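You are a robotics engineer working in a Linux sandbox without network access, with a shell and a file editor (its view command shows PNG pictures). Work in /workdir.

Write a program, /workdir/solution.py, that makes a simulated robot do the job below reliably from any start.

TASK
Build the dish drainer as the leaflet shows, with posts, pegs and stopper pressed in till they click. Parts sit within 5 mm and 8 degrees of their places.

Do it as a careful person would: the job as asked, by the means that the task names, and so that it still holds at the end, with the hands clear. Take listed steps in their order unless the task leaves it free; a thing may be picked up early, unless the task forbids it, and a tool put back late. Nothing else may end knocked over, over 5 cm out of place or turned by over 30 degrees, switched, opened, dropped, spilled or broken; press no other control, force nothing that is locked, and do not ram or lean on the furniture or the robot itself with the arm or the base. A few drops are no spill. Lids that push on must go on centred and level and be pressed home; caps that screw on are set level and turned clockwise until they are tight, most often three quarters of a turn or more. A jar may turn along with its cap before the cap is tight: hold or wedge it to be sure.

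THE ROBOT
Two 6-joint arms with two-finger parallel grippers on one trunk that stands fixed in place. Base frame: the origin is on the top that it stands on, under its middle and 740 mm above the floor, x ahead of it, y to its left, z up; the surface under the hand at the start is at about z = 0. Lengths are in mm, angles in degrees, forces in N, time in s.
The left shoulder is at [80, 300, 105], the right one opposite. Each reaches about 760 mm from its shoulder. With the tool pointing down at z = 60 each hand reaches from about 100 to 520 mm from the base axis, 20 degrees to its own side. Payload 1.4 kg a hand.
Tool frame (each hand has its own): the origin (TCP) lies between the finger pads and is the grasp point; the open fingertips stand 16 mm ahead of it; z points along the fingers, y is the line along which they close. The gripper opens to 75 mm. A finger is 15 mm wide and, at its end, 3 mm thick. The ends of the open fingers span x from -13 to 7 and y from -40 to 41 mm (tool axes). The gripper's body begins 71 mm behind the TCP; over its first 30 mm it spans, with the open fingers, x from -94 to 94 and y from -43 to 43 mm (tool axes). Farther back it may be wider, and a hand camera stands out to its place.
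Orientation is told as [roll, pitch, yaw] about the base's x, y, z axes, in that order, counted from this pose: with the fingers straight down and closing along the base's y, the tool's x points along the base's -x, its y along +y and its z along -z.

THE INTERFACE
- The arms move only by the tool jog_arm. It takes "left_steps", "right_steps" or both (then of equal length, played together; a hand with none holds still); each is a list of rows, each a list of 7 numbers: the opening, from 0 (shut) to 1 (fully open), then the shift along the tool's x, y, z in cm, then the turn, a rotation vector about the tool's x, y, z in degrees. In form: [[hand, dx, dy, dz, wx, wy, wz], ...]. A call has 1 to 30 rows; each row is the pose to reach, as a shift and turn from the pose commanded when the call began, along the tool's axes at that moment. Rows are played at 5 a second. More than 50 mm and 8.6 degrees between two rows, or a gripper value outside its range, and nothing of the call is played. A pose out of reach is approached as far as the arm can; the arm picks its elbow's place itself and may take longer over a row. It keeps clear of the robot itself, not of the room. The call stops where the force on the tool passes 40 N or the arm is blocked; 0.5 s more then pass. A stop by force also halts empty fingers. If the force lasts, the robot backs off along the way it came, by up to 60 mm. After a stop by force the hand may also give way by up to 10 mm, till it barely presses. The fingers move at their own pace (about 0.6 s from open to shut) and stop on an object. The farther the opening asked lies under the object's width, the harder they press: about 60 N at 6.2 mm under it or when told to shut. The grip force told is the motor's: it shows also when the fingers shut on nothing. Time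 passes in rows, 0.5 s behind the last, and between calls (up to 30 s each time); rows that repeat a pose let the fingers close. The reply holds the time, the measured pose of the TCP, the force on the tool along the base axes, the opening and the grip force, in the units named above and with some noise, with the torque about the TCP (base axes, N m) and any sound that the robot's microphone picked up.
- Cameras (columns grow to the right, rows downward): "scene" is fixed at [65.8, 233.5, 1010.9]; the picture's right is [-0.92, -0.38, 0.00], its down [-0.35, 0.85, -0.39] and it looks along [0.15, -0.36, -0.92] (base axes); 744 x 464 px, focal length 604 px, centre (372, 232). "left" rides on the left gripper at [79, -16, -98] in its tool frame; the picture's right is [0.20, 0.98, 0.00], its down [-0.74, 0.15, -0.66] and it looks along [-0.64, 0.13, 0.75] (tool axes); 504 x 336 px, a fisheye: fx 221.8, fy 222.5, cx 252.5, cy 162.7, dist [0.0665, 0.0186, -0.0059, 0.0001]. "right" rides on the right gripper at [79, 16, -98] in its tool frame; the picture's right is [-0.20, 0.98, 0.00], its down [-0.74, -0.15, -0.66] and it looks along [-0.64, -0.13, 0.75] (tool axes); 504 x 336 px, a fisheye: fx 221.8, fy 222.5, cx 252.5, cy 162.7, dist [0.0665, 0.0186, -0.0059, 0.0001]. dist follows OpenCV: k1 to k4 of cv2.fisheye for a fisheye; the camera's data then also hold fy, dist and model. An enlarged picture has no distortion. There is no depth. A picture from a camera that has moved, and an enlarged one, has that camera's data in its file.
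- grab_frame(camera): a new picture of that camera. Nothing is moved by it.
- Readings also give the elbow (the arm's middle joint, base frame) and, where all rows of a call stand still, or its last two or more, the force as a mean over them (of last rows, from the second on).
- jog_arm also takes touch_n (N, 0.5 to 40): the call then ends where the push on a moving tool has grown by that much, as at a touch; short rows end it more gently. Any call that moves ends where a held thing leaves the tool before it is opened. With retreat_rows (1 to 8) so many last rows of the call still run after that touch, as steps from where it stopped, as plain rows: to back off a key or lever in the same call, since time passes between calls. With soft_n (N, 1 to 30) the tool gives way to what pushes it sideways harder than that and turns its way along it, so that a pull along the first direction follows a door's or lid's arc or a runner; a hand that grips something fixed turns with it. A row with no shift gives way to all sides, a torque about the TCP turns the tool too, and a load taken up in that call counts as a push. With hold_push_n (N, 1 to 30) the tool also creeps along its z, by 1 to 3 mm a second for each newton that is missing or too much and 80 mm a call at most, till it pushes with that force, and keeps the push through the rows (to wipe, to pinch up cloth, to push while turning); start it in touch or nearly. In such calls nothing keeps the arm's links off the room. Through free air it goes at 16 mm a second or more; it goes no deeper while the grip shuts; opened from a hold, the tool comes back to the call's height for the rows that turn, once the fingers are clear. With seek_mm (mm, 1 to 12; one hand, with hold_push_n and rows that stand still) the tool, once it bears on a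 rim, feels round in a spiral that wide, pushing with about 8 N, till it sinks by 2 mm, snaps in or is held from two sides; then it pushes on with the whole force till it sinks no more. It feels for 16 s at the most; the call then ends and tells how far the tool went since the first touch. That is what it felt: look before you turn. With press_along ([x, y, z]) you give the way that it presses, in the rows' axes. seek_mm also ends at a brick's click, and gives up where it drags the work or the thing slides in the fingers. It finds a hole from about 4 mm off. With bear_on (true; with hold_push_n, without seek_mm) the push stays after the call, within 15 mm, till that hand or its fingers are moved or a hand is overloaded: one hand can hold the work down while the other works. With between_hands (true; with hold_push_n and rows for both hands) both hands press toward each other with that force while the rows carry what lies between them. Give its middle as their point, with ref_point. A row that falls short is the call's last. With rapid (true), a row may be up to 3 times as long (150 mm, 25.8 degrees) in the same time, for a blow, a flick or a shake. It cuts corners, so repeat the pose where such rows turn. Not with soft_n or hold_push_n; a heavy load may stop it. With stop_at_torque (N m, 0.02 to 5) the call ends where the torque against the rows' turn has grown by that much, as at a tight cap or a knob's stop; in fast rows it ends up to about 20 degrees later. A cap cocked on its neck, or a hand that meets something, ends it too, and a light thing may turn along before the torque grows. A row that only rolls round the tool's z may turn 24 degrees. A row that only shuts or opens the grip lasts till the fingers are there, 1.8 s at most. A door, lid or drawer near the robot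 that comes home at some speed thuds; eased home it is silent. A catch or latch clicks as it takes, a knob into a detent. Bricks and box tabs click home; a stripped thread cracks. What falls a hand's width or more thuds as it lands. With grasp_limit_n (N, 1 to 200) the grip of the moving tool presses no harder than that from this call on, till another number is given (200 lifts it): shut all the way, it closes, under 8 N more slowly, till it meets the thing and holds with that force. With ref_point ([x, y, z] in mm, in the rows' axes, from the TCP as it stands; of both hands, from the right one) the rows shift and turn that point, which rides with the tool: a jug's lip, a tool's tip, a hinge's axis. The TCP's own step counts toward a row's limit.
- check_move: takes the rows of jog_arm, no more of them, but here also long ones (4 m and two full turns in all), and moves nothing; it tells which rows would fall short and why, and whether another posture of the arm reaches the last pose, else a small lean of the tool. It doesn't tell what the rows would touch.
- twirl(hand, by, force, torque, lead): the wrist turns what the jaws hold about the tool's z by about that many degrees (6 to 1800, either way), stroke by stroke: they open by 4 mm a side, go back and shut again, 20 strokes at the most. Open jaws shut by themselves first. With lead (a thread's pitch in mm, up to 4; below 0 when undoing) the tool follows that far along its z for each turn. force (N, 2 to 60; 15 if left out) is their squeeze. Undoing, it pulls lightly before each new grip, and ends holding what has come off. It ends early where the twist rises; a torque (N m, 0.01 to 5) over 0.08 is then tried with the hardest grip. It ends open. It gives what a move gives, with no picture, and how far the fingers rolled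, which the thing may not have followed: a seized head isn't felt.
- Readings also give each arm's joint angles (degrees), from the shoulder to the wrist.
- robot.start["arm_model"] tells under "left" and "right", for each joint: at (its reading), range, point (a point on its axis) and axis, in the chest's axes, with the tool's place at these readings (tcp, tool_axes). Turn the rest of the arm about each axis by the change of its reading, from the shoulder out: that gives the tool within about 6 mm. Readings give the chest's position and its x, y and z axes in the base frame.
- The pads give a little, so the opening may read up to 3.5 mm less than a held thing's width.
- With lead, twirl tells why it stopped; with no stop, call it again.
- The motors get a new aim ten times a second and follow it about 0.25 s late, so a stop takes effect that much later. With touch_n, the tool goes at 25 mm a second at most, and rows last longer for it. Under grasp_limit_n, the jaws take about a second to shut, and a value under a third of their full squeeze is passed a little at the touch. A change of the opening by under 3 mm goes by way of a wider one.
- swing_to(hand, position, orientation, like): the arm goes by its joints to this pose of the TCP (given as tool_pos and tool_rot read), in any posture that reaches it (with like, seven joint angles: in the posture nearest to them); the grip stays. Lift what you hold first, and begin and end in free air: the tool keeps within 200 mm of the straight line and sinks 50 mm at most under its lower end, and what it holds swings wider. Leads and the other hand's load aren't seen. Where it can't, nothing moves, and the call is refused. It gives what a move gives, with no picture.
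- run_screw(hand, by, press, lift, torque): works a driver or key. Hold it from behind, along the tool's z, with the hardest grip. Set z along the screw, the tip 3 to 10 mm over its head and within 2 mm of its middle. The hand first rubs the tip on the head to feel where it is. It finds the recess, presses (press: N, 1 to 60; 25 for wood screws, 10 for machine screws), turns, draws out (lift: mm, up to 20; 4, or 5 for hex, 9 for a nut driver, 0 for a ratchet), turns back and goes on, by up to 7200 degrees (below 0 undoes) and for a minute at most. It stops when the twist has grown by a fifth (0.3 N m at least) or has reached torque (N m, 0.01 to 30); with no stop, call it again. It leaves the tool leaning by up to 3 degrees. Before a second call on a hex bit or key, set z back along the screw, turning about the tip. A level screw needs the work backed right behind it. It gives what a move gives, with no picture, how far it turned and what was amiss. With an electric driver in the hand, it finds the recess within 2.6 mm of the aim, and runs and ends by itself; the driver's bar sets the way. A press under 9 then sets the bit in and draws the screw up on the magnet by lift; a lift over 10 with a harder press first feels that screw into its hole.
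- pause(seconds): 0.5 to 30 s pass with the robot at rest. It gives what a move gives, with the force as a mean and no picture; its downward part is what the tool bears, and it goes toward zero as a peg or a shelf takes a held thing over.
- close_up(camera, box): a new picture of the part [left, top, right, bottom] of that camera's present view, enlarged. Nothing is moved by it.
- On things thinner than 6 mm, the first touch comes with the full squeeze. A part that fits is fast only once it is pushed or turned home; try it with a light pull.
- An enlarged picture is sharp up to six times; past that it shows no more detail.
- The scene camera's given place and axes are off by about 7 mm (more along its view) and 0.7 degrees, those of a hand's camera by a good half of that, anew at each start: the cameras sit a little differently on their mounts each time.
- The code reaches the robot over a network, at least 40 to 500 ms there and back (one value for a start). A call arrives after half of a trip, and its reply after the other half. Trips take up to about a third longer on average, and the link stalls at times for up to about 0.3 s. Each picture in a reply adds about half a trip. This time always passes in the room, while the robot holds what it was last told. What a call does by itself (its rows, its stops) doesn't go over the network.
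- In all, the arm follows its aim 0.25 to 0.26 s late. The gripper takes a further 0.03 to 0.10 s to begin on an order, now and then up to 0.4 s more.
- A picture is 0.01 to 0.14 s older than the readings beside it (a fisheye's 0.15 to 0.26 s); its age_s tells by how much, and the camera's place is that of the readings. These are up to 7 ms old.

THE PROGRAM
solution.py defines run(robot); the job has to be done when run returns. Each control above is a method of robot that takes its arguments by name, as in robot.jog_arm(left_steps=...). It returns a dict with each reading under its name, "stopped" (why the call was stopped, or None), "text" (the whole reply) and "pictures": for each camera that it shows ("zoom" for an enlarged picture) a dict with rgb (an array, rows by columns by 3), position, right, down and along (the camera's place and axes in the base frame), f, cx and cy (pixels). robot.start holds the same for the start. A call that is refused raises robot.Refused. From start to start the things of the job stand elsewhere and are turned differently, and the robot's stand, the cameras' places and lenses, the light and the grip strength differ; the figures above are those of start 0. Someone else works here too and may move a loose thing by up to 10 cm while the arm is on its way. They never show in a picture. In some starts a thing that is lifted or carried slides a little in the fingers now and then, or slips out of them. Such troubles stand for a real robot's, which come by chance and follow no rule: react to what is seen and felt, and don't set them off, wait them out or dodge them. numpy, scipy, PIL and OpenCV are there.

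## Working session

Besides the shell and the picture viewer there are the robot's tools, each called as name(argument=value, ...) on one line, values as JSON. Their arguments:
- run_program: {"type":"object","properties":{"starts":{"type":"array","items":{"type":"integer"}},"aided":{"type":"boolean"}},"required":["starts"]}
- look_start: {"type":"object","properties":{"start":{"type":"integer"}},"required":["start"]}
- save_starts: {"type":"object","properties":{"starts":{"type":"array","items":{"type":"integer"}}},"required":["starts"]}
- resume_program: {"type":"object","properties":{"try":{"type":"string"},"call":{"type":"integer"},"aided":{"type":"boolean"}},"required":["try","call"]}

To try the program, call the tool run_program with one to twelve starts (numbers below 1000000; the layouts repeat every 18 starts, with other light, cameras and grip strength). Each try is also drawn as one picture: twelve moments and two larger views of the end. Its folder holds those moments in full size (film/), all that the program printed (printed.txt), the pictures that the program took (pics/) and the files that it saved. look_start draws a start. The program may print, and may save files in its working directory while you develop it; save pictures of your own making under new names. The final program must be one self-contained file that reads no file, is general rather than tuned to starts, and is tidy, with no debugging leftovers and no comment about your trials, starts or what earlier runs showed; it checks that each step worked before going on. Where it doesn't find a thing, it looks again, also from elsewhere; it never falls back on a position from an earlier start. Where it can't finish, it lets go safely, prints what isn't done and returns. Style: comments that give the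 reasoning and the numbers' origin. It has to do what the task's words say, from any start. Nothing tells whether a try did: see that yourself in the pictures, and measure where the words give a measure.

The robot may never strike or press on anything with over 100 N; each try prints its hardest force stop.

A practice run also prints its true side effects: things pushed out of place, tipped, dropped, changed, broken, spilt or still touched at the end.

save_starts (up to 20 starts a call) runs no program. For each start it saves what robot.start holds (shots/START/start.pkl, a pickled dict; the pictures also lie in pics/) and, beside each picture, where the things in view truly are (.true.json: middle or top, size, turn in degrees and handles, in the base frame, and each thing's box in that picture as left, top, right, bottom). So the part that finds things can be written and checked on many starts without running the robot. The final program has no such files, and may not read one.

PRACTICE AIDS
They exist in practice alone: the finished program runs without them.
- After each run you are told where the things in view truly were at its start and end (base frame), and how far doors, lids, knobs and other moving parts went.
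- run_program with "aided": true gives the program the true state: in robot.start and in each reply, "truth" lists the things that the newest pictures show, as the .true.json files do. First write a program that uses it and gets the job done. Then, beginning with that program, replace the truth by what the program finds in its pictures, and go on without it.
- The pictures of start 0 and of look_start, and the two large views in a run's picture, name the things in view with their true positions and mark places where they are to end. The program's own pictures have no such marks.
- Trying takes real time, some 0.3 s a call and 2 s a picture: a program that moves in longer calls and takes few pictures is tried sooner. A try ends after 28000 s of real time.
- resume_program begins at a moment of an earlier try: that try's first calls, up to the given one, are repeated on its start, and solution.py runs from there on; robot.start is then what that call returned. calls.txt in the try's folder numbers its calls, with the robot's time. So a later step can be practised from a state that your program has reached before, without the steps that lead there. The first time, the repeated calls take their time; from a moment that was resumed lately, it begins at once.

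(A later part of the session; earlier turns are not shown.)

```bash
cd /workdir && cat src/c_parts.py src/d_arm.py
```

```text
# ---------------------------------------------------------------- the kit
# All sizes are in mm, measured in close-ups. A part's origin is the middle of its foot, z is up.
# On the tray, x runs along its length towards the cups.

TRAY_TOP = 21.0   # top of the sockets and of the two hole strips
TRAY_CORNERS = [(sx * 143.0, sy * 83.0) for sx in (1, -1) for sy in (1, -1)]
TRAY_BOSSES = [(51.0, y) for y in (48.0, 0.0, -48.0)]
TRAY_SLOTS = [-118.0 + 27.0 * i for i in range(6)]
TRAY_POCKETS = [(104.0, 34.0), (104.0, -34.0)]
LEG = 40.0        # half the distance between a hoop's legs
PLUG = 14.0       # length of the plug under a post, a peg or the stopper
SHOULDER = 61.0   # height of a seated post's shoulder, which carries the rails
PIN_TOP = 92.0
RAIL = 14.0       # a rail's height; it is 18 wide
LEAFLET_LEAN = 31.5
HOLDER_PLACES = [flat(-132 + 44 * i, 0, z=7) for i in range(7)]  # one empty hole, four posts, two pegs
RACK_PLACES = [flat(-90 + 36 * i, 0, z=5) for i in range(6)]


def tray_shape():
    faces = []
    for y in (LEG, -LEG):
        faces.append(oblong(79.5, 9, TRAY_TOP, at=(-50.5, y)))
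        faces += [ring(4.5, TRAY_TOP, at=(x, y))[::-1] for x in TRAY_SLOTS]
    for at in TRAY_POCKETS:
        faces += [oblong(24.8, 28.8, 16.9, at=at), oblong(22.25, 26.25, 16.9, at=at)[::-1]]
    for at in TRAY_CORNERS + TRAY_BOSSES:
        faces += [ring(10.4, TRAY_TOP, at=at), ring(5.95, TRAY_TOP, at=at)[::-1]]
    hull = np.vstack([oblong(155, 95, 0, 11.5), oblong(159.8, 99.9, 16.5, 11.5)])
    return Shape('teal', [hull], [(face, 'teal top') for face in faces], low=True)


def arch(*half):
    """A hoop's centre line from its one half, given as (y, z) pairs."""
    return np.array([(0, y, z) for y, z in half] + [(0, -y, z) for y, z in half[::-1]], float)


def hoop_shape():
    path = arch((LEG, 19), (LEG, 42), (39.8, 54), (37.3, 63), (32.8, 69.2), (28.2, 72.9), (20, 76.6), (10, 77.2))
    a = np.arange(12)[:, None] * np.pi / 6
    rings = [p + 4.95 * (np.cos(a) * [1, 0, 0] + np.sin(a) * np.cross(d, [1, 0, 0]))
             for p, d in zip(path, unit(np.gradient(path, axis=0)))]
    tips = [turned((2.8, 0), (4, 1.5), (4, 19)) + [0, y, 0] for y in (LEG, -LEG)]
    return Shape('white', [np.vstack(rings[i:i + 2]) for i in range(len(rings) - 1)] + tips)


def rail_shape(length):
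    holes = [ring(4.85, RAIL, at=(s * (length / 2 - 11), 0))[::-1] for s in (1, -1)]
    faces = [oblong(length / 2, 8.9, RAIL)] + holes
    return Shape('white', [block(length / 2, 9, 0, RAIL)], [(face, 'white') for face in faces], outline=False)


def cup_shape():
    wall = np.vstack([oblong(20.5, 24.5, 0, 4), oblong(22.2, 26.2, 76, 5)])
    rim = np.vstack([oblong(23, 27, 77, 6.5), oblong(23, 27, 78.5, 6.5), oblong(21.5, 25.5, 80, 5)])
    return Shape('pink', [wall, rim], [(oblong(20.6, 24.6, 78.8, 5)[::-1], 'pink top')])


PLUG_PIECE = turned((3.5, 0), (5, 1.5), (5, PLUG))
SHAPES = {
    'tray': tray_shape(),
    'rack': Shape('wood', [block(106, 53, 0, 20)], [(oblong(106, 53, 20), 'wood')], outline=False, low=True),
    'holder': Shape('wood', [block(150, 18, 0, 21)],
                    [(oblong(150, 18, 21), 'wood'), (ring(5.5, 21, at=(-132, 0))[::-1], 'wood')], outline=False, low=True),
    'stopper': Shape('black', [PLUG_PIECE, turned((10, PLUG), (10, 17)), turned((7.5, 17), (7.5, 36), (5.5, 38))]),
    'hoop': hoop_shape(),
    'post': Shape('yellow', [PLUG_PIECE, turned((8.05, PLUG), (8.05, 54)), turned((4.1, 54), (4.1, 82), (2.5, 85))]),
    'peg': Shape('purple', [PLUG_PIECE, turned((8.5, PLUG), (7.1, 99.5), (6, 103), (2.8, 105.8))]),
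    'cup': cup_shape(),
    'long rail': rail_shape(308),
    'short rail': rail_shape(188),
    'leaflet': Shape('paper', [block(0.5, 210, 0, 297) @ ry(LEAFLET_LEAN).T], low=True),  # A3
}


def finger_pieces(opening):
    """The two fingers in the tool's frame, as the hand camera sees them."""
    tip = np.array([[6.4, -0.1, 14.5], [6.3, 3, 15.6], [-5.4, 0, 14.6], [-5, 3.7, 16]])
    waist = np.array([[6.2, 8, -12], [9.7, 1, -12.1], [-29.4, 0.7, -12.1]])
    root = np.array([[-56.8, 3.1, -58], [6, 27.4, -58], [-10.9, 2, -58], [-58.9, 30, -58]])
    return [(np.vstack(p) + [0, opening / 2, 0]) * [1, side, 1]
            for side in (1, -1) for p in ((tip, waist), (waist, root))]


# For keeping clear of them, things are sets of rounded boxes: (pose, half sizes, radius).

def slab(centre, half, r=0.0, R=None):
    return pose(centre, R), np.array(half, float) - r, r


def rod(a, b, r):
    a, b = np.array(a, float), np.array(b, float)
    z = unit(b - a)
    x = unit(np.cross(z, [0.3, 0.9, 0.1]))
    return slab((a + b) / 2, [r, r, r + np.linalg.norm(b - a) / 2], r, np.stack([x, np.cross(z, x), z], 1))


def rods(path, r):
    return [rod(a, b, r) for a, b in zip(path, path[1:])]


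SOLIDS = {
    'tray': [slab((0, 0, 10.5), (160, 100, 10.5), 3)],
    'rack': [slab((0, 0, 10), (106, 53, 10))],
    'holder': [slab((0, 0, 10.5), (150, 18, 10.5))],
    'stopper': [rod((0, 0, 8), (0, 0, 30), 8)],
    'hoop': rods(arch((LEG, 5), (LEG, 57), (33, 70), (20, 77)), 5),
    'post': [rod((0, 0, 8), (0, 0, 48), 8), rod((0, 0, 54), (0, 0, 81), 4)],
    'peg': [rod((0, 0, 8), (0, 0, 98), 8)],
    'cup': [slab((s * 21.5, 0, 40), (1.5, 27, 40), 1.5) for s in (1, -1)]
           + [slab((0, s * 25.5, 40), (23, 1.5, 40), 1.5) for s in (1, -1)],
    'long rail': [slab((0, 0, 7), (154, 9, 7), 3)],
    'short rail': [slab((0, 0, 7), (94, 9, 7), 3)],
    'leaflet': [slab(ry(LEAFLET_LEAN) @ [20, 0, 150], (22, 212, 150), 0, ry(LEAFLET_LEAN))],
}


# ---------------------------------------------------------------- the arms' build
# Lengths and limits follow from robot.start["arm_model"]. The six angles (base, shoulder, elbow,
# wrist pitch, wrist roll, spin) are counted from the pose in which all links point straight up.

BASES = {'left': np.array([60.0, 300, 0]), 'right': np.array([60.0, -300, 0])}
SHOULDER_AT, UPPER, FORE, WRIST = (20.0, 0.0, 105.0), 264.0, 252.3, 73.7
TOOL_AT = np.array([44.0, 0.0, 166.3])
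CHAIN = [((0, 0, 0), 2), (SHOULDER_AT, 1), ((0, 0, UPPER), 1), ((0, 0, FORE), 1), ((0, 0, WRIST), 0), ((0, 0, 0), 2)]
JOINT_LOW = np.radians([-148, -88, 12, -74, -88, -118])   # the elbow stays short of straight
JOINT_HIGH = np.radians([148, 118, 161, 101.8, 88, 118])


def links(base, q):
    """Frames of the six joints and of the tool, for one set of angles or a stack of them."""
    T, frames = pose(base), []
    for k, (step, axis) in enumerate(CHAIN):
        turn = np.tile(pose(step), q.shape[:-1] + (1, 1))
        i, j = (axis + 1) % 3, (axis + 2) % 3
        turn[..., i, i] = turn[..., j, j] = np.cos(q[..., k])
        turn[..., j, i] = np.sin(q[..., k])
        turn[..., i, j] = -turn[..., j, i]
        T = T @ turn
        frames.append(T)
    return frames + [T @ pose(TOOL_AT)]


def angles(base, T):
    """The angles that put the tool at T (or a stack of poses). Out of reach, the elbow's is 0."""
    R = T[..., :3, :3]
    W = T[..., :3, 3] - R @ TOOL_AT - base
    heading = np.arctan2(W[..., 1], W[..., 0])
    c, s = np.cos(heading)[..., None], np.sin(heading)[..., None]
    ahead, side = c * R[..., 0, :] + s * R[..., 1, :], c * R[..., 1, :] - s * R[..., 0, :]
    pitch = np.arctan2(ahead[..., 2], R[..., 2, 2]) % (2 * np.pi)
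    r = np.hypot(W[..., 0], W[..., 1]) - WRIST * np.sin(pitch) - SHOULDER_AT[0]
    z = W[..., 2] - WRIST * np.cos(pitch) - SHOULDER_AT[2]
    elbow = np.arccos(np.clip((r * r + z * z - UPPER ** 2 - FORE ** 2) / (2 * UPPER * FORE), -1, 1))
    shoulder = np.arctan2(r, z) - np.arctan2(FORE * np.sin(elbow), UPPER + FORE * np.cos(elbow))
    return np.stack([heading, shoulder, elbow, pitch - shoulder - elbow,
                     -np.arcsin(np.clip(side[..., 2], -1, 1)), np.arctan2(side[..., 0], side[..., 1])], -1)


def leeway(q):
    """Degrees to the nearest joint limit."""
    return np.degrees(np.minimum(q - JOINT_LOW, JOINT_HIGH - q).min(-1))


def joint_rates(base, q, point):
    """Velocity of a point on the tool and the tool's turn, per joint: 6 by 6, in base axes."""
    frames = links(base, q)
    axes = np.array([frames[k][:3, axis] for k, (_, axis) in enumerate(CHAIN)])
    return np.vstack([np.cross(axes, point - np.array([F[:3, 3] for F in frames[:6]])).T, axes.T])


def finger_balls(opening):
    """The fingers as balls (x, y, z, radius) in the tool's frame; they slant back and thicken upward."""
    balls = []
    for z in (14, 9, 3, -4, -12, -21, -32, -44, -57):
        back, front, thick = (np.interp(z, (-58, -12, 16), v) for v in ((-59, -29, -5), (6, 10, 6), (29, 8, 3.5)))
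        r = thick / 2
        for x in np.linspace(back + r, front - r, max(int((front - back) / max(1.3 * thick, 5)), 2) + 1):
            balls += [(x, side * (opening / 2 + r), z, r) for side in (1, -1)]
    return np.array(balls)


def palm_balls(opening, side):
    """The gripper's body with its slides, the stick and the camera, and the motor behind them."""
    wide = max(43.0, opening / 2 + 42) - 14
    return np.array([(x, y, -84, 18) for x in (-76, -44, -10) for y in np.linspace(-wide, wide, 5)]
                    + [(x, -side * 16, -108, 15) for x in (10, 35, 60)] + [(84, -side * 16, -102, 24)]
                    + [(-44, 0, z, 38) for z in (-118, -155)])


# Balls along the links, each in the frame of the joint that carries it.
LINK_BALLS = {1: [(0, 0, z, 42) for z in (40, 85, 130, 175, 220)],
              2: [(0, 0, 0, 52), (-45, 0, 45, 50)] + [(-50 + 10 * k, 0, 95 + 38 * k, 40) for k in range(4)],
              3: [(0, 0, 0, 44), (-45, 0, 25, 35), (-40, 0, 74, 38), (-72, 0, 74, 34)]}


def carried(T, balls):
    """Balls given in the frame T, or in each of a stack of frames."""
    balls = np.asarray(balls, float)
    centres = balls[:, :3] @ np.swapaxes(T[..., :3, :3], -1, -2) + T[..., None, :3, 3]
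    return np.concatenate([centres, np.broadcast_to(balls[:, 3:], centres.shape[:-1] + (1,))], -1)


def part_balls(kind):
    balls = []
    for T, half, r in SOLIDS[kind]:
        axes = [np.linspace(-h, h, int(2 * h / max(2 * r, 20)) + 2) if h > 0 else [0] for h in half]
        balls += [(*p, r) for p in apply(T, np.stack(np.meshgrid(*axes), -1).reshape(-1, 3))]
    return np.array(balls)


# The arms' feet with their plates, and the mast between them.
FEET = {name: [slab(b + [0, 0, 3], (36, 100, 3)), slab(b + [0, 0, 35], (40, 40, 35), 10),
               rod(b + [0, 0, 70], b + [0, 0, 100], 52)] for name, b in BASES.items()}
MAST = [rod((0, 0, 0), (0, 0, 30), 52), rod((0, 0, 60), (0, 0, 90), 36), rod((0, 0, 90), (-155, 0, 550), 24),
        slab((-130, 0, 650), (80, 80, 80), 40)]
```

```bash
cd /workdir && cat src/e_world.py src/f_find.py
```

```text
# ---------------------------------------------------------------- what is known
# The joints' readings are off by degrees and the cameras by millimetres, while the holes leave
# about 2 mm. So one Kalman filter holds all unknowns (each arm's errors, the cameras' mounts,
# every thing's pose), and each picture corrects them together.

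class Belief:
    def __init__(self):
        self.x, self.P = np.zeros(0), np.zeros((0, 0))

    def add(self, cov, mean=0.0):
        """New unknowns; returns their indices."""
        own = len(self.x) + np.arange(len(cov))
        self.x, self.P = np.r_[self.x, mean + np.zeros(len(cov))], block_diag(self.P, cov)
        return own

    def fade(self, own, keep, cov):
        """Keeps a share of what is known about these unknowns and adds doubt."""
        self.x[own] *= keep
        self.P[own] *= np.reshape(keep, (-1, 1))
        self.P[:, own] *= keep
        self.P[np.ix_(own, own)] += cov

    def slope(self, model, used, x):
        """The pose that `model` gives for x, and how it moves with each of the unknowns used."""
        T, J = model(x), np.zeros((6, len(x)))
        for i in used:
            y = x.copy()
            y[i] += 1e-5
            J[:, i] = twist(T, model(y)) / 1e-5
        return T, J

    def update(self, model, used, fit):
        """Takes in a fit of the pose that `model` predicts; iterated, as first guesses are far off."""
        # Lens and shape models are good to about 0.15 mm and 0.05 degrees, however many edges match.
        thin = np.linalg.inv(np.eye(6) + fit.info @ spread(0.15, 0.05))
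        info, pull, x = thin @ fit.info, thin @ fit.pull, self.x
        for _ in range(4):
            T, J = self.slope(model, used, x)
            gain = self.P @ J.T @ np.linalg.inv(np.eye(6) + info @ J @ self.P @ J.T)
            last, x = x, self.x + gain @ (pull - info @ (twist(fit.T, T) + J @ (self.x - x)))
            if np.abs(J @ (x - last) * [1, 1, 1, 200, 200, 200]).max() < 1.0:
                break
        P = self.P - gain @ info @ J @ self.P
        self.x, self.P = x, (P + P.T) / 2


class Thing:
    """Sits at `local` in its parent's frame (the base frame without one), nudged by six unknowns."""

    def __init__(self, belief, kind, parent=None, local=None, cov=np.eye(6)):
        self.belief, self.kind, self.shape = belief, kind, SHAPES.get(kind)
        self.own = belief.add(cov)
        self.parent, self.local = parent, local

    def put(self, parent, local, cov):
        self.parent, self.local = parent, local
        self.belief.fade(self.own, 0.0, cov)

    @property
    def known(self):
        return self.local is not None and (not isinstance(self.parent, Thing) or self.parent.known)

    def loosen(self, cov):
        self.belief.fade(self.own, 1.0, cov)

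    def relative(self, x=None):
        return nudged(self.local, (self.belief.x if x is None else x)[self.own])

    def pose(self, x=None):
        return self.relative(x) if self.parent is None else self.parent.pose(x) @ self.relative(x)

    def unknowns(self):
        return self.own if self.parent is None else np.r_[self.own, self.parent.unknowns()]


class Arm:
    """An arm's readings and its errors. True angles = read angles + offset + sag + play + slack."""

    # Degrees, as hand pictures of the tray show them. Sag is per 100 mm of the hand's lever; play
    # counts against the last motion; slack is what is left over and changes with every move.
    OFFSET = [1.0, 1.0, 1.2, 2.0, 2.0, 2.0]
    SAG, SAG_DOUBT = [0, 0.05, 0.05, 0.8, 0.9, 0.2], [0.01, 0.15, 0.25, 0.4, 0.4, 0.3]
    PLAY, PLAY_DOUBT = [-0.13, 0, 0, -0.03, -0.08, -0.05], [0.06, 0.03, 0.03, 0.05, 0.05, 0.04]
    SLACK = [0.08, 0.04, 0.04, 0.07, 0.07, 0.09]

    def __init__(self, belief, name, start):
        self.belief, self.name, self.base = belief, name, BASES[name]
        self.side = np.sign(self.base[1])
        doubts = np.radians(self.OFFSET + self.SAG_DOUBT + self.PLAY_DOUBT + self.SLACK)
        self.own = belief.add(np.diag(doubts ** 2), np.radians([0] * 6 + self.SAG + self.PLAY + [0] * 6))
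        self.way = np.zeros(6)  # -1 to 1: on which side each joint's play is taken up
        self.read = read_pose(start, name)
        self.q = angles(self.base, self.read)
        self.lever = self.levers(self.q)
        self.opening = start[name + '_grip_width']
        mount = inv(self.read) @ View.placed(start['pictures'][name])
        self.camera = Thing(belief, 'camera', self, mount, spread(3.0, 0.4))
        self.held = None

    def levers(self, q):
        frames = links(self.base, q)
        weight_at = frames[6][..., :3, 3] - 120 * frames[6][..., :3, 2]
        return np.stack([np.cross(F[..., :3, axis], weight_at - F[..., :3, 3])[..., 2]
                         for F, (_, axis) in zip(frames, CHAIN)], -1) / -100

    def error(self, lever, way, x=None):
        offset, sag, play, slack = (self.belief.x if x is None else x)[self.own].reshape(4, 6)
        return offset + sag * lever + play * way + slack

    def true_angles(self, x=None):
        return self.q + self.error(self.lever, self.way, x)

    def reading_for(self, q, way=0.0):
        """What the joints read when they truly stand at q."""
        return q - self.error(self.levers(q - self.belief.x[self.own[:6]]), way)

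    def pose(self, x=None):
        return links(self.base, self.true_angles(x))[6]

    def unknowns(self):
        return self.own

    def pass_through(self, q):
        travel = np.degrees(np.abs(q - self.q))
        self.way = np.clip(self.way + np.degrees(q - self.q) / 0.15, -1, 1)
        keep = np.exp(-travel / 3)
        self.belief.fade(self.own[18:], keep, np.diag(np.radians(self.SLACK) ** 2 * (1 - keep ** 2)))
        # The offsets themselves differ a little from posture to posture.
        self.belief.fade(self.own[:6], 1.0, np.diag(np.radians(0.06) ** 2 * travel / 60))
        self.q = q

    def absorb(self, read):
        self.read = read
        self.pass_through(angles(self.base, read))
        self.lever = self.levers(self.q)

    def balls(self, q, opening):
        """The hand's balls and the links' balls at true angles q."""
        frames = links(self.base, q)
        hand = carried(frames[6], np.vstack([finger_balls(opening), palm_balls(opening, self.side)]))
        return hand, np.concatenate([carried(frames[k], b) for k, b in LINK_BALLS.items()], -2)


class Shot:
    """A picture, its camera, and where the robot itself is in the way. Good until that camera moves."""

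    def __init__(self, world, name, pic, whole=None):
        self.name, self.view = name, View(pic, whole and whole.view.gain)
        self.arm = world.arms.get(name)
        self.camera = self.arm.camera if self.arm else world.scene
        self.aim = inv(whole.view.given) @ self.view.given if whole else np.eye(4)
        mask = np.zeros((self.view.h, self.view.w), np.uint8)
        back = inv(self.pose())
        for arm in world.arms.values():
            if arm is self.arm:
                fingers = Shape('black', finger_pieces(arm.opening) + [block(48, 75, -100, -62, at=(-42, 0))])
                for _, _, uv in silhouettes(self.view, fingers, back @ arm.pose()):
                    cv2.fillPoly(mask, [uv], 1, shift=4)
                    cv2.polylines(mask, [uv], True, 1, int(self.view.f[0] / 60), shift=4)
            else:
                balls = carried(back, np.vstack(arm.balls(arm.true_angles(), arm.opening)))
                balls = balls[balls[:, 2] > balls[:, 3]]
                radii = self.view.f[0] * (balls[:, 3] + 4) / balls[:, 2]
                for uv, r in zip(np.clip(self.view.project(balls[:, :3]), -4000, 4000), radii):
                    cv2.circle(mask, (int(uv[0]), int(uv[1])), int(r + 1), 1, -1)
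        self.blocked = mask > 0

    def pose(self, x=None):
        return self.camera.pose(x) @ self.aim

    def pixels(self, points):
        return self.view.project(apply(inv(self.pose()), points))

    def shows(self, points):
        """Which points lie in the picture, with no arm in front."""
        uv = self.pixels(points)
        ahead = apply(inv(self.pose()), points)[..., 2] > 10
        px = np.clip(uv, 0, [self.view.w - 1, self.view.h - 1]).astype(int)
        return ahead & self.view.inside(uv) & ~self.blocked[px[..., 1], px[..., 0]]

    def on_level(self, uv, z):
        """Where the rays through these pixels meet the height z."""
        C = self.pose()
        d = self.view.rays(uv) @ C[:3, :3].T
        return C[:3, 3] + d * ((z - C[2, 3]) / np.minimum(d[..., 2:], -0.05))


KIT = {'tray': 1, 'leaflet': 1, 'holder': 1, 'rack': 1, 'long rail': 2, 'short rail': 2, 'cup': 2, 'stopper': 1,
       'hoop': 6, 'post': 4, 'peg': 2}
IN_HOLE = spread((0.6, 0.6, 0.4), (1.5, 1.5, 1.5))  # how a part may stand in its hole


class World:
    def __init__(self, start):
        self.belief = Belief()
        self.arms = {name: Arm(self.belief, name, start) for name in BASES}
        self.scene = Thing(self.belief, 'camera', None, View.placed(start['pictures']['scene']), spread((6, 6, 9), 0.7))
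        self.things = [Thing(self.belief, kind) for kind, count in KIT.items() for _ in range(count)]
        self.tray, self.leaflet, self.holder, self.rack = self.things[:4]
        for part, place in zip(self.all('post') + self.all('peg'), HOLDER_PLACES[1:]):
            part.put(self.holder, place, IN_HOLE)
        for part, place in zip(self.all('hoop'), RACK_PLACES):
            part.put(self.rack, place, IN_HOLE)
        self.jars, self.wall = [], None

    def all(self, kind):
        return [t for t in self.things if t.kind == kind]

    def known(self):
        return [t for t in self.things if t.known]

    def standing_in(self, thing):
        return [t for t in self.things if t.parent is thing]

    def absorb(self, reply):
        for name, arm in self.arms.items():
            arm.absorb(read_pose(reply, name))
            arm.opening = reply[name + '_grip_width']

    def hiding(self, shot, T, size, but=()):
        """Silhouettes of the things that may hide or border something of that size at camera-frame pose T."""
        back, layers = inv(shot.pose()), []
        for other in self.known():
            S = back @ other.pose()
            apart = math.acos(min(float(unit(S[:3, 3]) @ unit(T[:3, 3])), 1.0))
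            reach = size / np.linalg.norm(T[:3, 3]) + extent(other.shape) / np.linalg.norm(S[:3, 3])
            if other not in but and other.kind != 'leaflet' and apart < reach:
                layers.append((other.shape.colour, silhouettes(shot.view, other.shape, S)))
        return layers

    def match(self, shot, thing, extra=0.0, along=(), cov=None):
        """Fits a thing, and the things `along` with it, near where it is believed to be."""
        prior, J = self.belief.slope(*self.model(shot, thing), self.belief.x)
        body = Body(thing.shape, *[(t.shape, inv(thing.pose()) @ t.pose()) for t in along])
        others = self.hiding(shot, prior, extent(thing.shape), [thing, *along])
        if cov is None:
            cov = J @ self.belief.P @ J.T + spread(0.2, 0.1) + extra
        return locate(shot.view, body, prior, cov, others, shot.blocked)

    @staticmethod
    def model(shot, thing):
        return (lambda x: inv(shot.pose(x)) @ thing.pose(x)), np.union1d(shot.camera.unknowns(), thing.unknowns())

    def accept(self, shot, thing, fit):
        self.belief.update(*self.model(shot, thing), fit)

    def calibrate(self, shot):
        """The fingers' outline tells how the camera sits on the hand."""
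        arm = shot.arm
        prior, J = self.belief.slope(*self.model(shot, arm), self.belief.x)
        below = np.zeros_like(shot.blocked)
        below[int(0.68 * shot.view.h):] = True  # there the fingers merge with the gripper's body
        fit = locate(shot.view, Body(Shape('black', finger_pieces(arm.opening))), prior,
                     J @ self.belief.P @ J.T, (), below)
        if fit.share > 0.5:
            self.accept(shot, arm, fit)
        return fit


def extent(shape):
    return max(float(np.linalg.norm(piece, axis=1).max()) for piece in shape.pieces)


# ---------------------------------------------------------------- finding things
# A picture is laid flat onto the table, where a thing's footprint is sought by its colour. Each
# such guess then has to pass a fit of the thing's edges.

CELL = 3.0
GRID = np.stack(np.meshgrid(np.arange(-150, 750, CELL), np.arange(-900, 650, CELL), indexing='ij'), -1)
ON_TABLE = spread((40, 40, 0.2), (0.1, 0.1, 20))
FOOTPRINTS = {  # half length, half width, height of the face seen, step of the turns tried
    'tray': (160, 100, 12, 6), 'holder': (150, 18, 21, 4), 'rack': (106, 53, 25, 8),
    'long rail': (154, 9, 14, 2), 'short rail': (94, 9, 14, 3),
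}
LEAST_SHARE = {'leaflet': 0.5, 'rack': 0.45, 'holder': 0.42, 'long rail': 0.7, 'short rail': 0.7}


def from_above(shot, image, z):
    """The image laid onto the level z; 0 where that level isn't seen, or only at a flat angle."""
    points = np.dstack([GRID, np.full(GRID.shape[:2], float(z))])
    steep = unit(points - shot.pose()[:3, 3])[..., 2] < -0.3
    return look_up(image.astype(np.float32), shot.pixels(points)) * (shot.shows(points) & steep)


def unexplained(world, shot):
    """The pixels that neither the robot nor a known thing accounts for."""
    mask = shot.blocked.astype(np.uint8)
    back = inv(shot.pose())
    robot = Shape('black', [apply(T, block(h[0] + r, h[1] + r, -h[2] - r, h[2] + r))
                            for T, h, r in FEET['left'] + FEET['right'] + MAST[1:]] + [turned((52, 0), (52, 40))])
    for shape, T in [(t.shape, t.pose()) for t in world.known()] + [(robot, np.eye(4))]:
        for _, _, uv in silhouettes(shot.view, shape, back @ T):
            cv2.fillPoly(mask, [uv], 1, shift=4)
            cv2.polylines(mask, [uv], True, 1, 3, shift=4)
    return mask == 0


def footprints(top, kind, most=3):
    """Where a rectangle of that kind's size fills with the score in `top` and its border doesn't."""
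    hx, hy, _, step = FOOTPRINTS[kind]
    n = int((math.hypot(hx, hy) + 14) / CELL)
    cells = np.stack(np.meshgrid(*[np.arange(-n, n + 1) * CELL] * 2, indexing='ij'), -1)
    best, best_yaw = np.zeros(top.shape, np.float32), np.zeros(top.shape)
    for yaw in range(-90, 90, step):
        out = (np.abs(cells @ rz(yaw)[:2, :2]) - [hx, hy]).max(-1)
        inner, border = soft(out, 1, -2), soft(out, 1, 4) * soft(out, 12, 9)
        score = cv2.filter2D(top, -1, (inner / inner.sum() - 0.6 * border / border.sum()).astype(np.float32),
                             borderType=cv2.BORDER_CONSTANT)
        best_yaw[score > best] = yaw
        best = np.maximum(best, score)
    found = []
    while len(found) < most and best.max() > 0.25:
        at = np.unravel_index(best.argmax(), best.shape)
        found.append(flat(*GRID[at], best_yaw[at]))
        best[(np.abs((GRID - GRID[at]) @ found[-1][:2, :2]) < [hx, hy + 9]).all(-1)] = 0
    return found


def patches(shot, score, z, least, most):
    """Middles, on the level z, of the patches whose area as seen (mm²) lies between the bounds."""
    count, _, stats, middles = cv2.connectedComponentsWithStats((score > 0.5).astype(np.uint8))
    found = []
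    for k in 1 + np.argsort(-stats[1:, cv2.CC_STAT_AREA])[:60]:
        p = shot.on_level(middles[k], z)
        area = stats[k, cv2.CC_STAT_AREA] * (np.linalg.norm(p - shot.pose()[:3, 3]) / shot.view.f[0]) ** 2
        if least < area < most and -130 < p[0] < 720 and -900 < p[1] < 650:
            found.append(p)
    return found


def likely_poses(world, shot, kind):
    """Where this picture suggests a thing of that kind, standing as it was laid out."""
    view, free = shot.view, unexplained(world, shot)
    if kind == 'leaflet':  # it stands behind the tray
        return [flat(world.tray.pose()[0, 3] + 135, world.tray.pose()[1, 3] + y) for y in (-120, -40, 40, 120)]
    if kind == 'cup':
        return [flat(p[0], p[1], yaw) for p in patches(shot, view.colour('pink') * free, 45, 900, 16000)[:2]
                for yaw in range(0, 180, 30)]
    if kind == 'stopper':
        left = min([jar[1] + 30 for jar in world.jars] + [600])  # beyond the jars lies another kit
        return [flat(p[0], p[1]) for p in patches(shot, view.colour('black') * free, 22, 170, 1000)
                if (world.wall or -900) + 5 < p[1] < left][:8]
    z = FOOTPRINTS[kind][2]
    if kind.endswith('rail'):  # the table may shine as brightly, so only brighter than its surroundings counts
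        level = from_above(shot, view.img.min(-1), z)
        around = cv2.medianBlur(np.clip(level * 100, 0, 255).astype(np.uint8), 27) / 100
        top = soft(level / np.maximum(around, 0.4), 1.05, 1.3) * from_above(shot, view.colour('white') * free, z)
        return footprints(top.astype(np.float32), kind)
    colours = {'tray': ['teal'], 'holder': ['wood', 'yellow', 'purple'], 'rack': ['wood']}[kind]
    top = from_above(shot, sum(view.colour(c) for c in colours) * free, z)
    if kind == 'rack':  # the hoops cut the wood into stripes
        top = cv2.morphologyEx(top, cv2.MORPH_CLOSE, np.ones((7, 7), np.uint8))
        return [T @ flat(x, 0) for T in footprints(top, kind, 1) for x in (0, -30, 30)]
    return [T @ flat(0, 0, turn) for T in footprints(top, kind, 2) for turn in (0, 180)]


def whole(world, shot, thing, T):
    """Whether enough of the thing is in sight at pose T to tell it from look-alikes."""
    if thing.kind.endswith('rail'):  # a half hidden long rail could pass for a short one: both holes must show
        hole = FOOTPRINTS[thing.kind][0] - 11
        points = apply(T, [[(s * hole, 0, RAIL), (s * (hole - 16), 0, RAIL)] for s in (1, -1)])
        level = look_up(shot.view.img.min(-1), shot.pixels(points))
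        return bool(shot.shows(points).all() and (level[:, 0] < 0.8 * level[:, 1]).all())
    for part in world.standing_in(thing):  # a row of like parts also fits when it is off by one
        S = inv(shot.pose()) @ T @ part.relative()
        fit = refine(shot.view, Body(part.shape), S, S, IN_HOLE, (), shot.blocked, (2, 2))
        if fit.share < 0.2:
            return False
    corners = np.vstack(thing.shape.pieces)
    return shot.shows(apply(T, corners)).mean() > (0.2 if thing.kind == 'leaflet' else 0.7)


def search(world, shot, thing, poses=None):
    """Looks for a thing whose place isn't known; tells whether it is known now."""
    thing.local = None
    along, best = world.standing_in(thing), None
    doubt = spread((30, 50, 3), (0.7, 1, 2)) if thing.kind == 'leaflet' else spread((7, 7, 4), (0.7, 0.7, 6))
    for T in likely_poses(world, shot, thing.kind) if poses is None else poses:
        thing.put(None, T, ON_TABLE)
        fit = world.match(shot, thing, along=along, cov=doubt)
        there = shot.pose() @ fit.T
        taken = any(t is not thing and t.known and gap(t.pose(), there)[0] < 15 for t in world.all(thing.kind))
        good = fit.share > LEAST_SHARE.get(thing.kind, 0.6) and fit.count >= 9 and whole(world, shot, thing, there)
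        log('  try', thing.kind, T[:2, 3], round(yaw_of(T)), '->', there[:3, 3], round(yaw_of(there)), round(fit.share, 2), fit.count, good)  # dbg
        if good and not taken and (best is None or fit.count * fit.share ** 2 > best.count * best.share ** 2):
            best = fit
    thing.local = None
    if best is not None:
        there = shot.pose() @ best.T
        thing.put(None, flat(there[0, 3], there[1, 3], yaw_of(there)), ON_TABLE)
        if thing.kind != 'leaflet':  # only an obstacle, and not measured well enough to correct a camera
            world.accept(shot, thing, best)
    return thing.known


def find_jars(world, shot):
    """The neighbouring kit's jars, by their blue lids (56 across, 130 up)."""
    for p in patches(shot, shot.view.colour('blue') * ~shot.blocked, 125, 1300, 6000):
        if p[0] < 600 and unit(p - shot.pose()[:3, 3])[2] < -0.5:
            world.jars = [jar for jar in world.jars if np.linalg.norm(jar - p) > 50] + [p]


def find_wall(world, shot):
    """The table ends at a wall on the right, along x. The wall is yellower than the table."""
    img = shot.view.img
    seen = from_above(shot, unexplained(world, shot) & (np.ptp(img, axis=-1) < 0.25 * img.max(-1)), 0) > 0.99
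    warmth = from_above(shot, (img[..., 1] - img[..., 2]) / (img[..., 1] + 0.05), 0)
    rows = (GRID[:, 0, 0] > -60) & (GRID[:, 0, 0] < 600)
    both = (seen[:, :-6] & seen[:, 6:])[rows]
    step = (np.clip(warmth[:, :-6] - warmth[:, 6:], -0.05, 0.05)[rows] * both).sum(0) / (both.sum(0) + 30)
    y = GRID[0, 3:-3, 1]
    step[y > BASES['right'][1] - 110] = 0
    log('  wall', y[step.argmax()], step.max().round(3), both.sum(0)[step.argmax()])  # dbg
    if step.max() > 0.012:
        top = (np.abs(y - y[step.argmax()]) < 20) & (step > 0.7 * step.max())
        world.wall = float(y[top].mean())
```

```bash
cd /workdir && cat src/g_plan.py src/h_hand.py src/i_job.py
```

```text
# ---------------------------------------------------------------- planning

FAR = 40.0  # gaps wider than this don't matter


def solid_gaps(balls, solids):
    gaps = np.full(len(balls), FAR)
    for T, half, r in solids:
        d = np.abs((balls[:, :3] - T[:3, 3]) @ T[:3, :3]) - half
        gaps = np.minimum(gaps, np.linalg.norm(np.maximum(d, 0), axis=1) + np.minimum(d.max(1), 0) - r - balls[:, 3])
    return gaps


def placed(kind, T):
    return [(T @ S, half, r) for S, half, r in SOLIDS[kind]]


class Room:
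    """All that one arm has to keep clear of, as groups of solids."""

    def __init__(self, world, arm, but=(), also=(), other_arm=True):
        self.arm = arm
        things = [t for t in world.known() if t not in but and t.parent is not arm]
        other = next(a for a in world.arms.values() if a is not arm)
        groups = [placed(t.kind, t.pose()) for t in things] + [placed(kind, T) for kind, T in also]
        groups += [MAST, FEET[other.name]]
        if other_arm:
            balls = np.vstack(other.balls(other.true_angles(), other.opening))
            groups.append([slab(b[:3], [b[3] + 15] * 3, b[3] + 15) for b in balls[balls[:, 3] > 12]])
        if world.jars:  # the jars, and beyond them the rest of that kit with its leaflet
            edge = min(jar[1] for jar in world.jars)
            groups += [[rod((x, y, 0), (x, y, 108), 35), slab((x, y, 120), (31, 31, 16), 12)] for x, y, _ in world.jars]
            groups.append([slab((420, edge + 330, 0), (280, 300, 140)), slab((640, edge + 300, 0), (110, 300, 270))])
        groups.append([slab((0, (world.wall or -440) - 94, 0), (2000, 100, 2000))])
        groups.append([slab((780, 0, 0), (100, 2000, 2000))])  # the back wall, nowhere nearer than 680
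        self.groups = groups
        self.bounds = []
        for solids in groups:
            reach = np.array([[T[:3, 3] + s * (np.abs(T[:3, :3]) @ half + r) for s in (-1, 1)] for T, half, r in solids])
            self.bounds.append((reach[:, 0].min(0) - FAR, reach[:, 1].max(0) + FAR))

    def gaps(self, q, opening, load=None):
        """For each posture: the gap to each group, to the arm's own foot and upper arm, and to the table."""
        hand, limbs = self.arm.balls(q, opening)
        frames = links(self.arm.base, q)
        if load is not None:
            hand = np.concatenate([hand, carried(frames[6], load)], 1)
        balls = np.concatenate([hand, limbs], 1).reshape(-1, 4)
        low, high = (balls[:, :3] - balls[:, 3:]).T, (balls[:, :3] + balls[:, 3:]).T
        columns = []
        for solids, (lo, hi) in zip(self.groups, self.bounds):
            near = np.flatnonzero((low[2] < hi[2]) & (high[0] > lo[0]) & (low[0] < hi[0]) & (high[1] > lo[1]) & (low[1] < hi[1]))
            gaps = np.full(len(balls), FAR)
            if len(near):
                gaps[near] = solid_gaps(balls[near], solids)
            columns.append(gaps.reshape(len(q), -1).min(1))
        columns.append(solid_gaps(hand.reshape(-1, 4), FEET[self.arm.name]).reshape(len(q), -1).min(1))
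        up = (hand[..., :3] - frames[1][:, None, :3, 3]) @ frames[1][:, :3, :3]
        up[..., 2] -= np.clip(up[..., 2], 0, UPPER)
        columns.append((np.linalg.norm(up, axis=-1) - hand[..., 3] - 42).min(1))
        columns.append((hand[..., 2] - hand[..., 3]).min(1))
        return np.minimum(np.stack(columns, 1), FAR)

    def leeway(self, q):
        return leeway(q - self.arm.belief.x[self.arm.own[:6]])

    def route(self, start, goal, opening, load=None):
        """Joint angles from start to goal with the gap at each; straight if that is free, else over via points."""
        ends = np.array([start, goal])
        end_gaps = self.gaps(ends, opening, load).min(1)
        end_points = links(self.arm.base, ends)[6][:, :3, 3]

        def leg(a, b, step):
            q = np.linspace(a, b, int(sweep(self.arm.base, a, b) / step) + 2)
            gaps = self.gaps(q, opening, load).min(1)
            away = np.linalg.norm(links(self.arm.base, q)[6][:, None, :3, 3] - end_points, axis=-1)
            # Near an end that is itself tight, it is enough for the gap to grow.
            return q, gaps, (gaps - np.minimum((end_gaps + 0.12 * away).min(1) - 1.5, 22)).min()

        rng = np.random.default_rng(0)
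        tries = [[]]
        for k in range(400):  # raising the shoulder or the elbow lifts the hand
            size = math.radians(3 + k / 8)
            lifts = [-size * rng.uniform([0, -0.3, -0.5, 0, 0, 0], [0, 1.3, 1.3, 0, 0, 0])
                     + size * rng.normal(size=6) * [0.2, 0, 0, 0.4, 0.3, 0.5] * (k % 2) for _ in range(2)]
            shares = rng.uniform(0, 0.3, 2) * (k % 3 == 0)
            vias = [start + shares[0] * (goal - start) + lifts[0], goal + shares[1] * (start - goal) + lifts[1]]
            tries.append([np.clip(v, JOINT_LOW + 0.1, JOINT_HIGH - 0.1) for v in vias])
        best = None
        for vias in tries:
            stops = [start, *vias, goal]
            worst = 0.0
            for a, b in zip(stops, stops[1:]):
                worst = min(worst, leg(a, b, 14)[2])
                if best and worst <= best[0]:
                    break
            else:
                best = worst, stops
            if best[0] >= 0:
                break
        legs = [leg(a, b, 5)[:2] for a, b in zip(best[1], best[1][1:])]
        least = min(gaps.min() for _, gaps in legs)
        log('  route', len(legs), round(best[0], 1), round(least, 1), end_gaps)  # dbg
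        return legs if least > min(end_gaps.min() - 1.5, 6) else None


def sweep(base, a, b):
    """About how far, in mm, the hand's parts travel from posture a to b."""
    T = links(base, np.linspace(a, b, 4))[6]
    shift = np.linalg.norm(np.diff(T[:, :3, 3], axis=0), axis=1).sum()
    return max(shift, 160 * np.abs(b - a).max())


class Grasp:
    """The tool's pose in the part's frame, the part's width there, and how much less it is liked."""

    def __init__(self, G, width, cost, spare=6.0):
        self.G, self.width, self.cost, self.opening = G, width, cost, min(width + 2 * spare, 75.0)


def grasps(kind):
    found = []
    if kind in ('post', 'peg', 'stopper'):
        for height in {'post': (44,), 'peg': (50, 68, 86), 'stopper': (33,)}[kind]:
            found += [Grasp(tool_pose((0, 0, height), 0, lean), 16, (abs(lean - 12) / 18) ** 2)
                      for lean in (-20, -10, 0, 10, 20, 28, 35, 42, 50)]
    elif kind == 'hoop':  # across the top bar, about which the hand may also roll
        for y, z, rolls in ((0, 77, (0, 15, -15, 30, -30, 42, -42)), (-30, 72, (0,)), (30, 72, (0,))):
            found += [Grasp(pose((0, y, z), ry(roll)) @ tool_pose((0, 0, 0), 90, lean), 10,
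                            (abs(lean - 5) / 25) ** 2 + (roll / 25) ** 2 + abs(y) / 30, 4.5)
                      for roll in rolls for lean in (-30, -15, 0, 10, 20, 30, 40)]
    elif kind == 'cup':  # round the whole cup, or pinching one wall
        for yaw, half in ((0, 27), (90, 23)):
            for lean in (-30, -15, 0, 12, 24, 35, 45):
                cost = (abs(lean - 8) / 25) ** 2
                found.append(Grasp(tool_pose((0, 0, 74), yaw, lean), 2 * half, cost))
                found += [Grasp(flat(0, 0, yaw) @ tool_pose((0, s * (half - 1.5), 80), 0, lean), 2.5, cost + 1.5, 7)
                          for s in (1, -1)]
    else:  # the camera sees about 80 mm along the rail, so the hole on its side should be that near
        hole = FOOTPRINTS[kind][0] - 11
        for x in np.arange(-hole + 28, hole - 27, 14):
            for lean in (-30, -15, 0, 12, 24, 35, 45):
                z = 3 + 16 * math.cos(math.radians(lean)) + 6 * abs(math.sin(math.radians(lean)))
                cost = (lean / 30) ** 2 + (x / 90) ** 2 + soft(x + hole, 70, 100) * 1.5
                found.append(Grasp(tool_pose((x, 0, z), 0, lean), 18, cost, 4.0))
    return found


def spins(kind):
    """The turns after which a part looks the same."""
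    return [flat(0, 0, a) for a in range(0, 360, 15 if kind in ('post', 'peg', 'stopper') else 180)]


BACK_OFF = 42.0  # along the tool's axis, before gripping and after letting go
LIFTS = {'hoop': 26.0, 'post': 26.0, 'peg': 26.0, 'stopper': 26.0, 'cup': 24.0}


def crowding(gaps, want=10.0):
    """A cost for narrow gaps; the last column is the table, which fingertips may come close to."""
    gaps = gaps + np.eye(gaps.shape[1])[-1] * 8
    return np.where(gaps.min(1) < 0, np.inf, 6 * (np.maximum(1 - gaps / want, 0) ** 2).sum(1))


def rate(world, arm, part, T, options, lift):
    """For each grasp: the cost of handling the part at pose T, and the best of its like poses."""
    same = np.array([T @ S for S in spins(part.kind)])
    room = Room(world, arm, [part], other_arm=False)
    costs = np.full((len(options), len(same)), np.inf)
    own = placed(part.kind, T)
    for k, grasp in enumerate(options):
        at = same @ grasp.G
        steps = [at, at @ pose((0, 0, -BACK_OFF / 2)), at @ pose((0, 0, -BACK_OFF)), raised(at, lift / 2), raised(at, lift)]
        q = angles(arm.base, np.array(steps))
        room_left = room.leeway(q).min(0)
        ok = np.flatnonzero(room_left > 4)
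        if not len(ok):
            continue
        cost = 3 * soft(room_left[ok], 18, 4) ** 2 + ((q[0, ok, 4:] / [0.8, 1.6]) ** 2).sum(1)
        keep = np.argsort(cost)[:12]
        ok, cost = ok[keep], cost[keep]
        empty = q[:3, ok].reshape(-1, 6)
        gaps = room.gaps(empty, grasp.opening)
        itself = solid_gaps(arm.balls(empty, grasp.opening)[0].reshape(-1, 4), own).reshape(3, len(ok), -1).min((0, 2))
        gaps = gaps.reshape(3, len(ok), -1).min(0)
        gaps = np.minimum(gaps, room.gaps(q[3, ok], grasp.width))
        gaps = np.minimum(gaps, room.gaps(q[4, ok], grasp.width, carried(inv(grasp.G), part_balls(part.kind))) + 4)
        costs[k, ok] = np.where(itself > 1, cost + crowding(gaps), np.inf)
    return costs.min(1), same[costs.argmin(1)]


class Plan:
    """One arm takes a part from the pose `start` to the pose `goal` with one grasp."""

    def __init__(self, cost, arm, grasp, start, goal):
        self.cost, self.arm, self.grasp, self.start, self.goal = cost, arm, grasp, start, goal


def plan_transfer(world, part, start, goal, lifts):
    """The cheapest plan over both arms and all grasps, or None."""
    best = None
    for arm in world.arms.values():
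        options = grasps(part.kind)
        taking, starts = rate(world, arm, part, start, options, lifts[0])
        able = np.flatnonzero(np.isfinite(taking))
        if not len(able):
            continue
        putting, goals = rate(world, arm, part, goal, [options[k] for k in able], lifts[1])
        total = taking[able] + putting + [options[k].cost for k in able]
        k = int(total.argmin())
        if np.isfinite(total[k]) and (best is None or total[k] < best.cost):
            best = Plan(float(total[k]), arm, options[able[k]], starts[able[k]], goals[k])
    return best


# ---------------------------------------------------------------- moving a hand

class Trouble(Exception):
    """A step didn't work; the text says why."""


class Hand:
    """Drives one arm to true poses, making up for its errors and for the friction in its joints."""

    def __init__(self, robot, world, name):
        self.robot, self.world, self.name, self.arm = robot, world, name, world.arms[name]
        self.command = self.arm.read   # rows count from the commanded pose, so it is kept track of
        self.grip = self.arm.opening
        # A joint comes to rest short of its command by bias + way * band; both are learnt on the way.
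        self.way, self.bias = np.zeros(6), np.zeros(6)
        self.band = np.radians([0.12, 0.2, 0.25, 0.4, 0.38, 0.65])
        self.reply = None

    def call(self, control, **args):
        self.reply = getattr(self.robot, control)(**args)
        self.world.absorb(self.reply)
        return self.reply

    def reading(self, name):
        return self.reply[self.name + '_' + name]

    def play(self, poses, **options):
        """Plays commanded poses as rows; returns why the robot stopped, or None."""
        for k in range(0, len(poses), 30):
            steps = [inv(self.command) @ T for T in poses[k:k + 30]]
            rows = [[self.grip / 75, *(D[:3, 3] / 10), *np.degrees(rotvec(D))] for D in steps]
            reply = self.call('jog_arm', **{self.name + '_steps': np.array(rows).tolist()}, **options)
            self.command = self.command @ steps[-1]
            if reply['stopped']:
                log('  STOP', reply['stopped'])  # dbg
                self.command = self.arm.read
                return reply['stopped']
        return None

    def anchor(self):
        """After a contact the commanded pose is unknown; a swing on the spot sets it anew."""
        T = self.arm.read
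        try:
            self.call('swing_to', hand=self.name, position=T[:3, 3].tolist(),
                      orientation=Rotation.from_matrix(T[:3, :3] @ DOWN).as_euler('xyz', degrees=True).tolist())
        except self.robot.Refused as why:
            log('  swing refused', why)  # dbg
        self.command = T

    def follow(self, path, rest=6, **options):
        """Goes through true postures, one a row, and comes to rest at the last."""
        arm, poses, goals = self.arm, [], []
        last, moved = arm.true_angles(), np.zeros(6, bool)
        for q in path:
            going = np.abs(q - last) > math.radians(0.03)
            self.way, last, moved = np.where(going, np.sign(q - last), self.way), np.where(going, q, last), moved | going
            goals.append(arm.reading_for(q, self.way))
            aim = goals[-1] + self.bias + self.way * self.band
            T = links(arm.base, aim)[6]
            before = poses[-1] if poses else self.command
            shift, turn = gap(before, T)
            n = int(max(shift / 45, turn / 8)) + 1  # a row may be 50 mm and 8.6 degrees
            poses += [blend(before, T, (k + 1) / n) for k in range(n)]
        if len(goals) > 2:
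            arm.pass_through(goals[len(goals) // 2])
            arm.pass_through(goals[-2] - self.way * math.radians(0.2) * moved)
        stopped = self.play(poses + poses[-1:] * rest, **options)
        if not stopped and rest >= 4:
            surprise = np.clip(goals[-1] - arm.q, -0.01, 0.01) * moved
            self.bias += 0.45 * surprise
            self.band = np.clip(self.band + 0.25 * self.way * surprise, 0.0005, 0.025)
            log('   lag', np.degrees(goals[-1] - arm.q), self.way * moved, 'band', np.degrees(self.band), 'bias', np.degrees(self.bias))  # dbg
        return stopped

    def line(self, T, step=8.0, rest=6, **options):
        """Moves the tool straight to the true pose T."""
        now = self.arm.pose()
        shift, turn = gap(now, T)
        n = int(max(shift, 3 * turn) / step) + 1
        path = angles(self.arm.base, np.array([blend(now, T, (k + 1) / n) for k in range(n)]))
        if leeway(self.arm.reading_for(path)).min() < -3:
            raise Trouble('out of reach')
        return self.follow(path, rest, **options)

    def load(self):
        part = self.arm.held
        return None if part is None else carried(part.relative(), part_balls(part.kind))

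    def travel(self, goal, rest=8):
        """Moves to the true posture `goal` round all that is in the way, more slowly where it is tight."""
        arm = self.arm
        legs = Room(self.world, arm).route(arm.true_angles(), goal, max(self.grip, arm.opening), self.load())
        if legs is None:
            raise Trouble('no free way for the %s arm' % self.name)
        path = []
        for q, gaps in legs:
            T = links(arm.base, q)[6]
            pace = np.clip(0.9 * np.array([gaps[max(k - 6, 0):k + 8].min() for k in range(len(q))]), 10, 36)
            rows = [max(d / v, a / 7, 60 * np.abs(b).max() / 8)
                    for (d, a), v, b in zip(map(gap, T, T[1:]), pace, np.diff(q, axis=0))]
            clock = np.r_[0, np.cumsum(rows)]
            ticks = np.linspace(0, clock[-1], int(clock[-1]) + 2)[1:]
            path += list(np.stack([np.interp(ticks, clock, q[:, j]) for j in range(6)], 1))
            path += path[-1:] * (2 if gaps[-1] < FAR else 0)  # the arm trails its command and would cut the corner
        return self.follow(path, rest)

    def fingers(self, opening, rows=4, **options):
        self.grip = opening
        return self.play([self.command] * rows, **options)


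# ---------------------------------------------------------------- the job

class Job:
    def __init__(self, robot):
        self.robot, self.world = robot, World(robot.start)
        self.hands = {name: Hand(robot, self.world, name) for name in BASES}

    # ---- looking

    def look(self, camera):
        pic = self.robot.grab_frame(camera=camera)['pictures'][camera]
        arm = self.world.arms.get(camera)
        if arm:  # the arm may have crept on since its last reading
            arm.absorb(View.placed(pic) @ inv(arm.camera.local))
        shot = Shot(self.world, camera, pic)
        keep(self, shot, pic)  # dbg
        return shot

    def zoom(self, shot, points, least=70):
        """A close-up round these points of a picture just taken."""
        uv = shot.pixels(points)
        half = np.maximum(np.ptp(uv, axis=0) / 2 + 8, least / 2)
        middle = (uv.max(0) + uv.min(0)) / 2
        box = np.clip(np.r_[middle - half, middle + half], 0, [shot.view.w, shot.view.h] * 2)
        pic = self.robot.close_up(camera=shot.name, box=[int(v) for v in box])['pictures']['zoom']
        close = Shot(self.world, shot.name, pic, shot)
        keep(self, close, pic)  # dbg
        return close

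    def observe(self, shot, thing, least=0.5, wider=None, along=()):
        """Corrects the belief by the thing's edges; `wider` is how far it may have strayed meanwhile."""
        world = self.world
        fit = world.match(shot, thing, along=along)
        if wider is not None and fit.share < 0.8:
            other = world.match(shot, thing, wider, along)
            if other.share > max(fit.share + 0.12, least) and other.count > fit.count:
                thing.loosen(wider)
                fit = other
        before = inv(shot.pose()) @ thing.pose()  # dbg
        good = fit.share > least and fit.count >= 12
        if good:
            world.accept(shot, thing, fit)
        log('  see', shot.name, thing.kind, round(fit.share, 2), fit.count, twist(before, fit.T) * [1, 1, 1, 57, 57, 57], thing.pose()[:3, 3], good)  # dbg
        return fit if good else None

    def take_stock(self, shot):
        """Corrects the known things by this picture, and looks for the others in it."""
        world = self.world
        for thing in world.things[:11]:
            if thing.known and thing is not world.leaflet:
                if shot.shows(apply(thing.pose(), np.vstack(thing.shape.pieces))).mean() > 0.4:
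                    self.observe(shot, thing, along=world.standing_in(thing))
        for thing in world.things[:11]:
            if thing.kind == 'stopper':
                find_jars(world, shot)
                if shot.name == 'scene':
                    find_wall(world, shot)
            needs = {'leaflet': world.tray, 'stopper': world.leaflet, 'short rail': world.leaflet}.get(thing.kind)
            if not thing.known and (needs is None or needs.known):
                search(world, shot, thing)
        show(self, shot)  # dbg

    def missing(self):
        return [t.kind for t in self.world.things[:11] if not t.known]

    def overlook(self, name, heading, r=250.0, z=230.0, lean=18.0):
        """Holds a hand high over the table, its camera looking outward along `heading`."""
        hand = self.hands[name]
        q = angles(hand.arm.base, pose(hand.arm.base, rz(heading)) @ tool_pose((r, 0, z), 0, lean))
        room = Room(self.world, hand.arm)
        if room.gaps(q[None], 75).min() < 25:
            return False
        hand.travel(q)
        return True

    def survey(self):
        world = self.world
        for name in BASES:
            world.calibrate(Shot(world, name, self.robot.start['pictures'][name]))
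        find_wall(world, Shot(world, 'scene', self.robot.start['pictures']['scene']))
        for hand in self.hands.values():  # up and back, before anything is known of what stands round the hands
            arm = hand.arm
            hand.line(raised(arm.pose(), 25), rest=0)
            heading = math.degrees(arm.q[0])
            hand.line(pose(arm.base, rz(heading)) @ tool_pose((280, 0, 230), 0, 20), 20, 0)
            hand.anchor()
        self.overlook('left', 25)
        self.overlook('right', 50)
        self.take_stock(self.look('scene'))
        self.take_stock(self.look('right'))
        for name, heading in (('right', 10), ('left', -25), ('right', -30), ('right', -70), ('left', 25)):
            if self.overlook(name, heading):
                self.take_stock(self.look(name))
                if self.missing():
                    self.take_stock(self.look('scene'))
        log('missing', self.missing(), world.wall, world.jars)  # dbg
```

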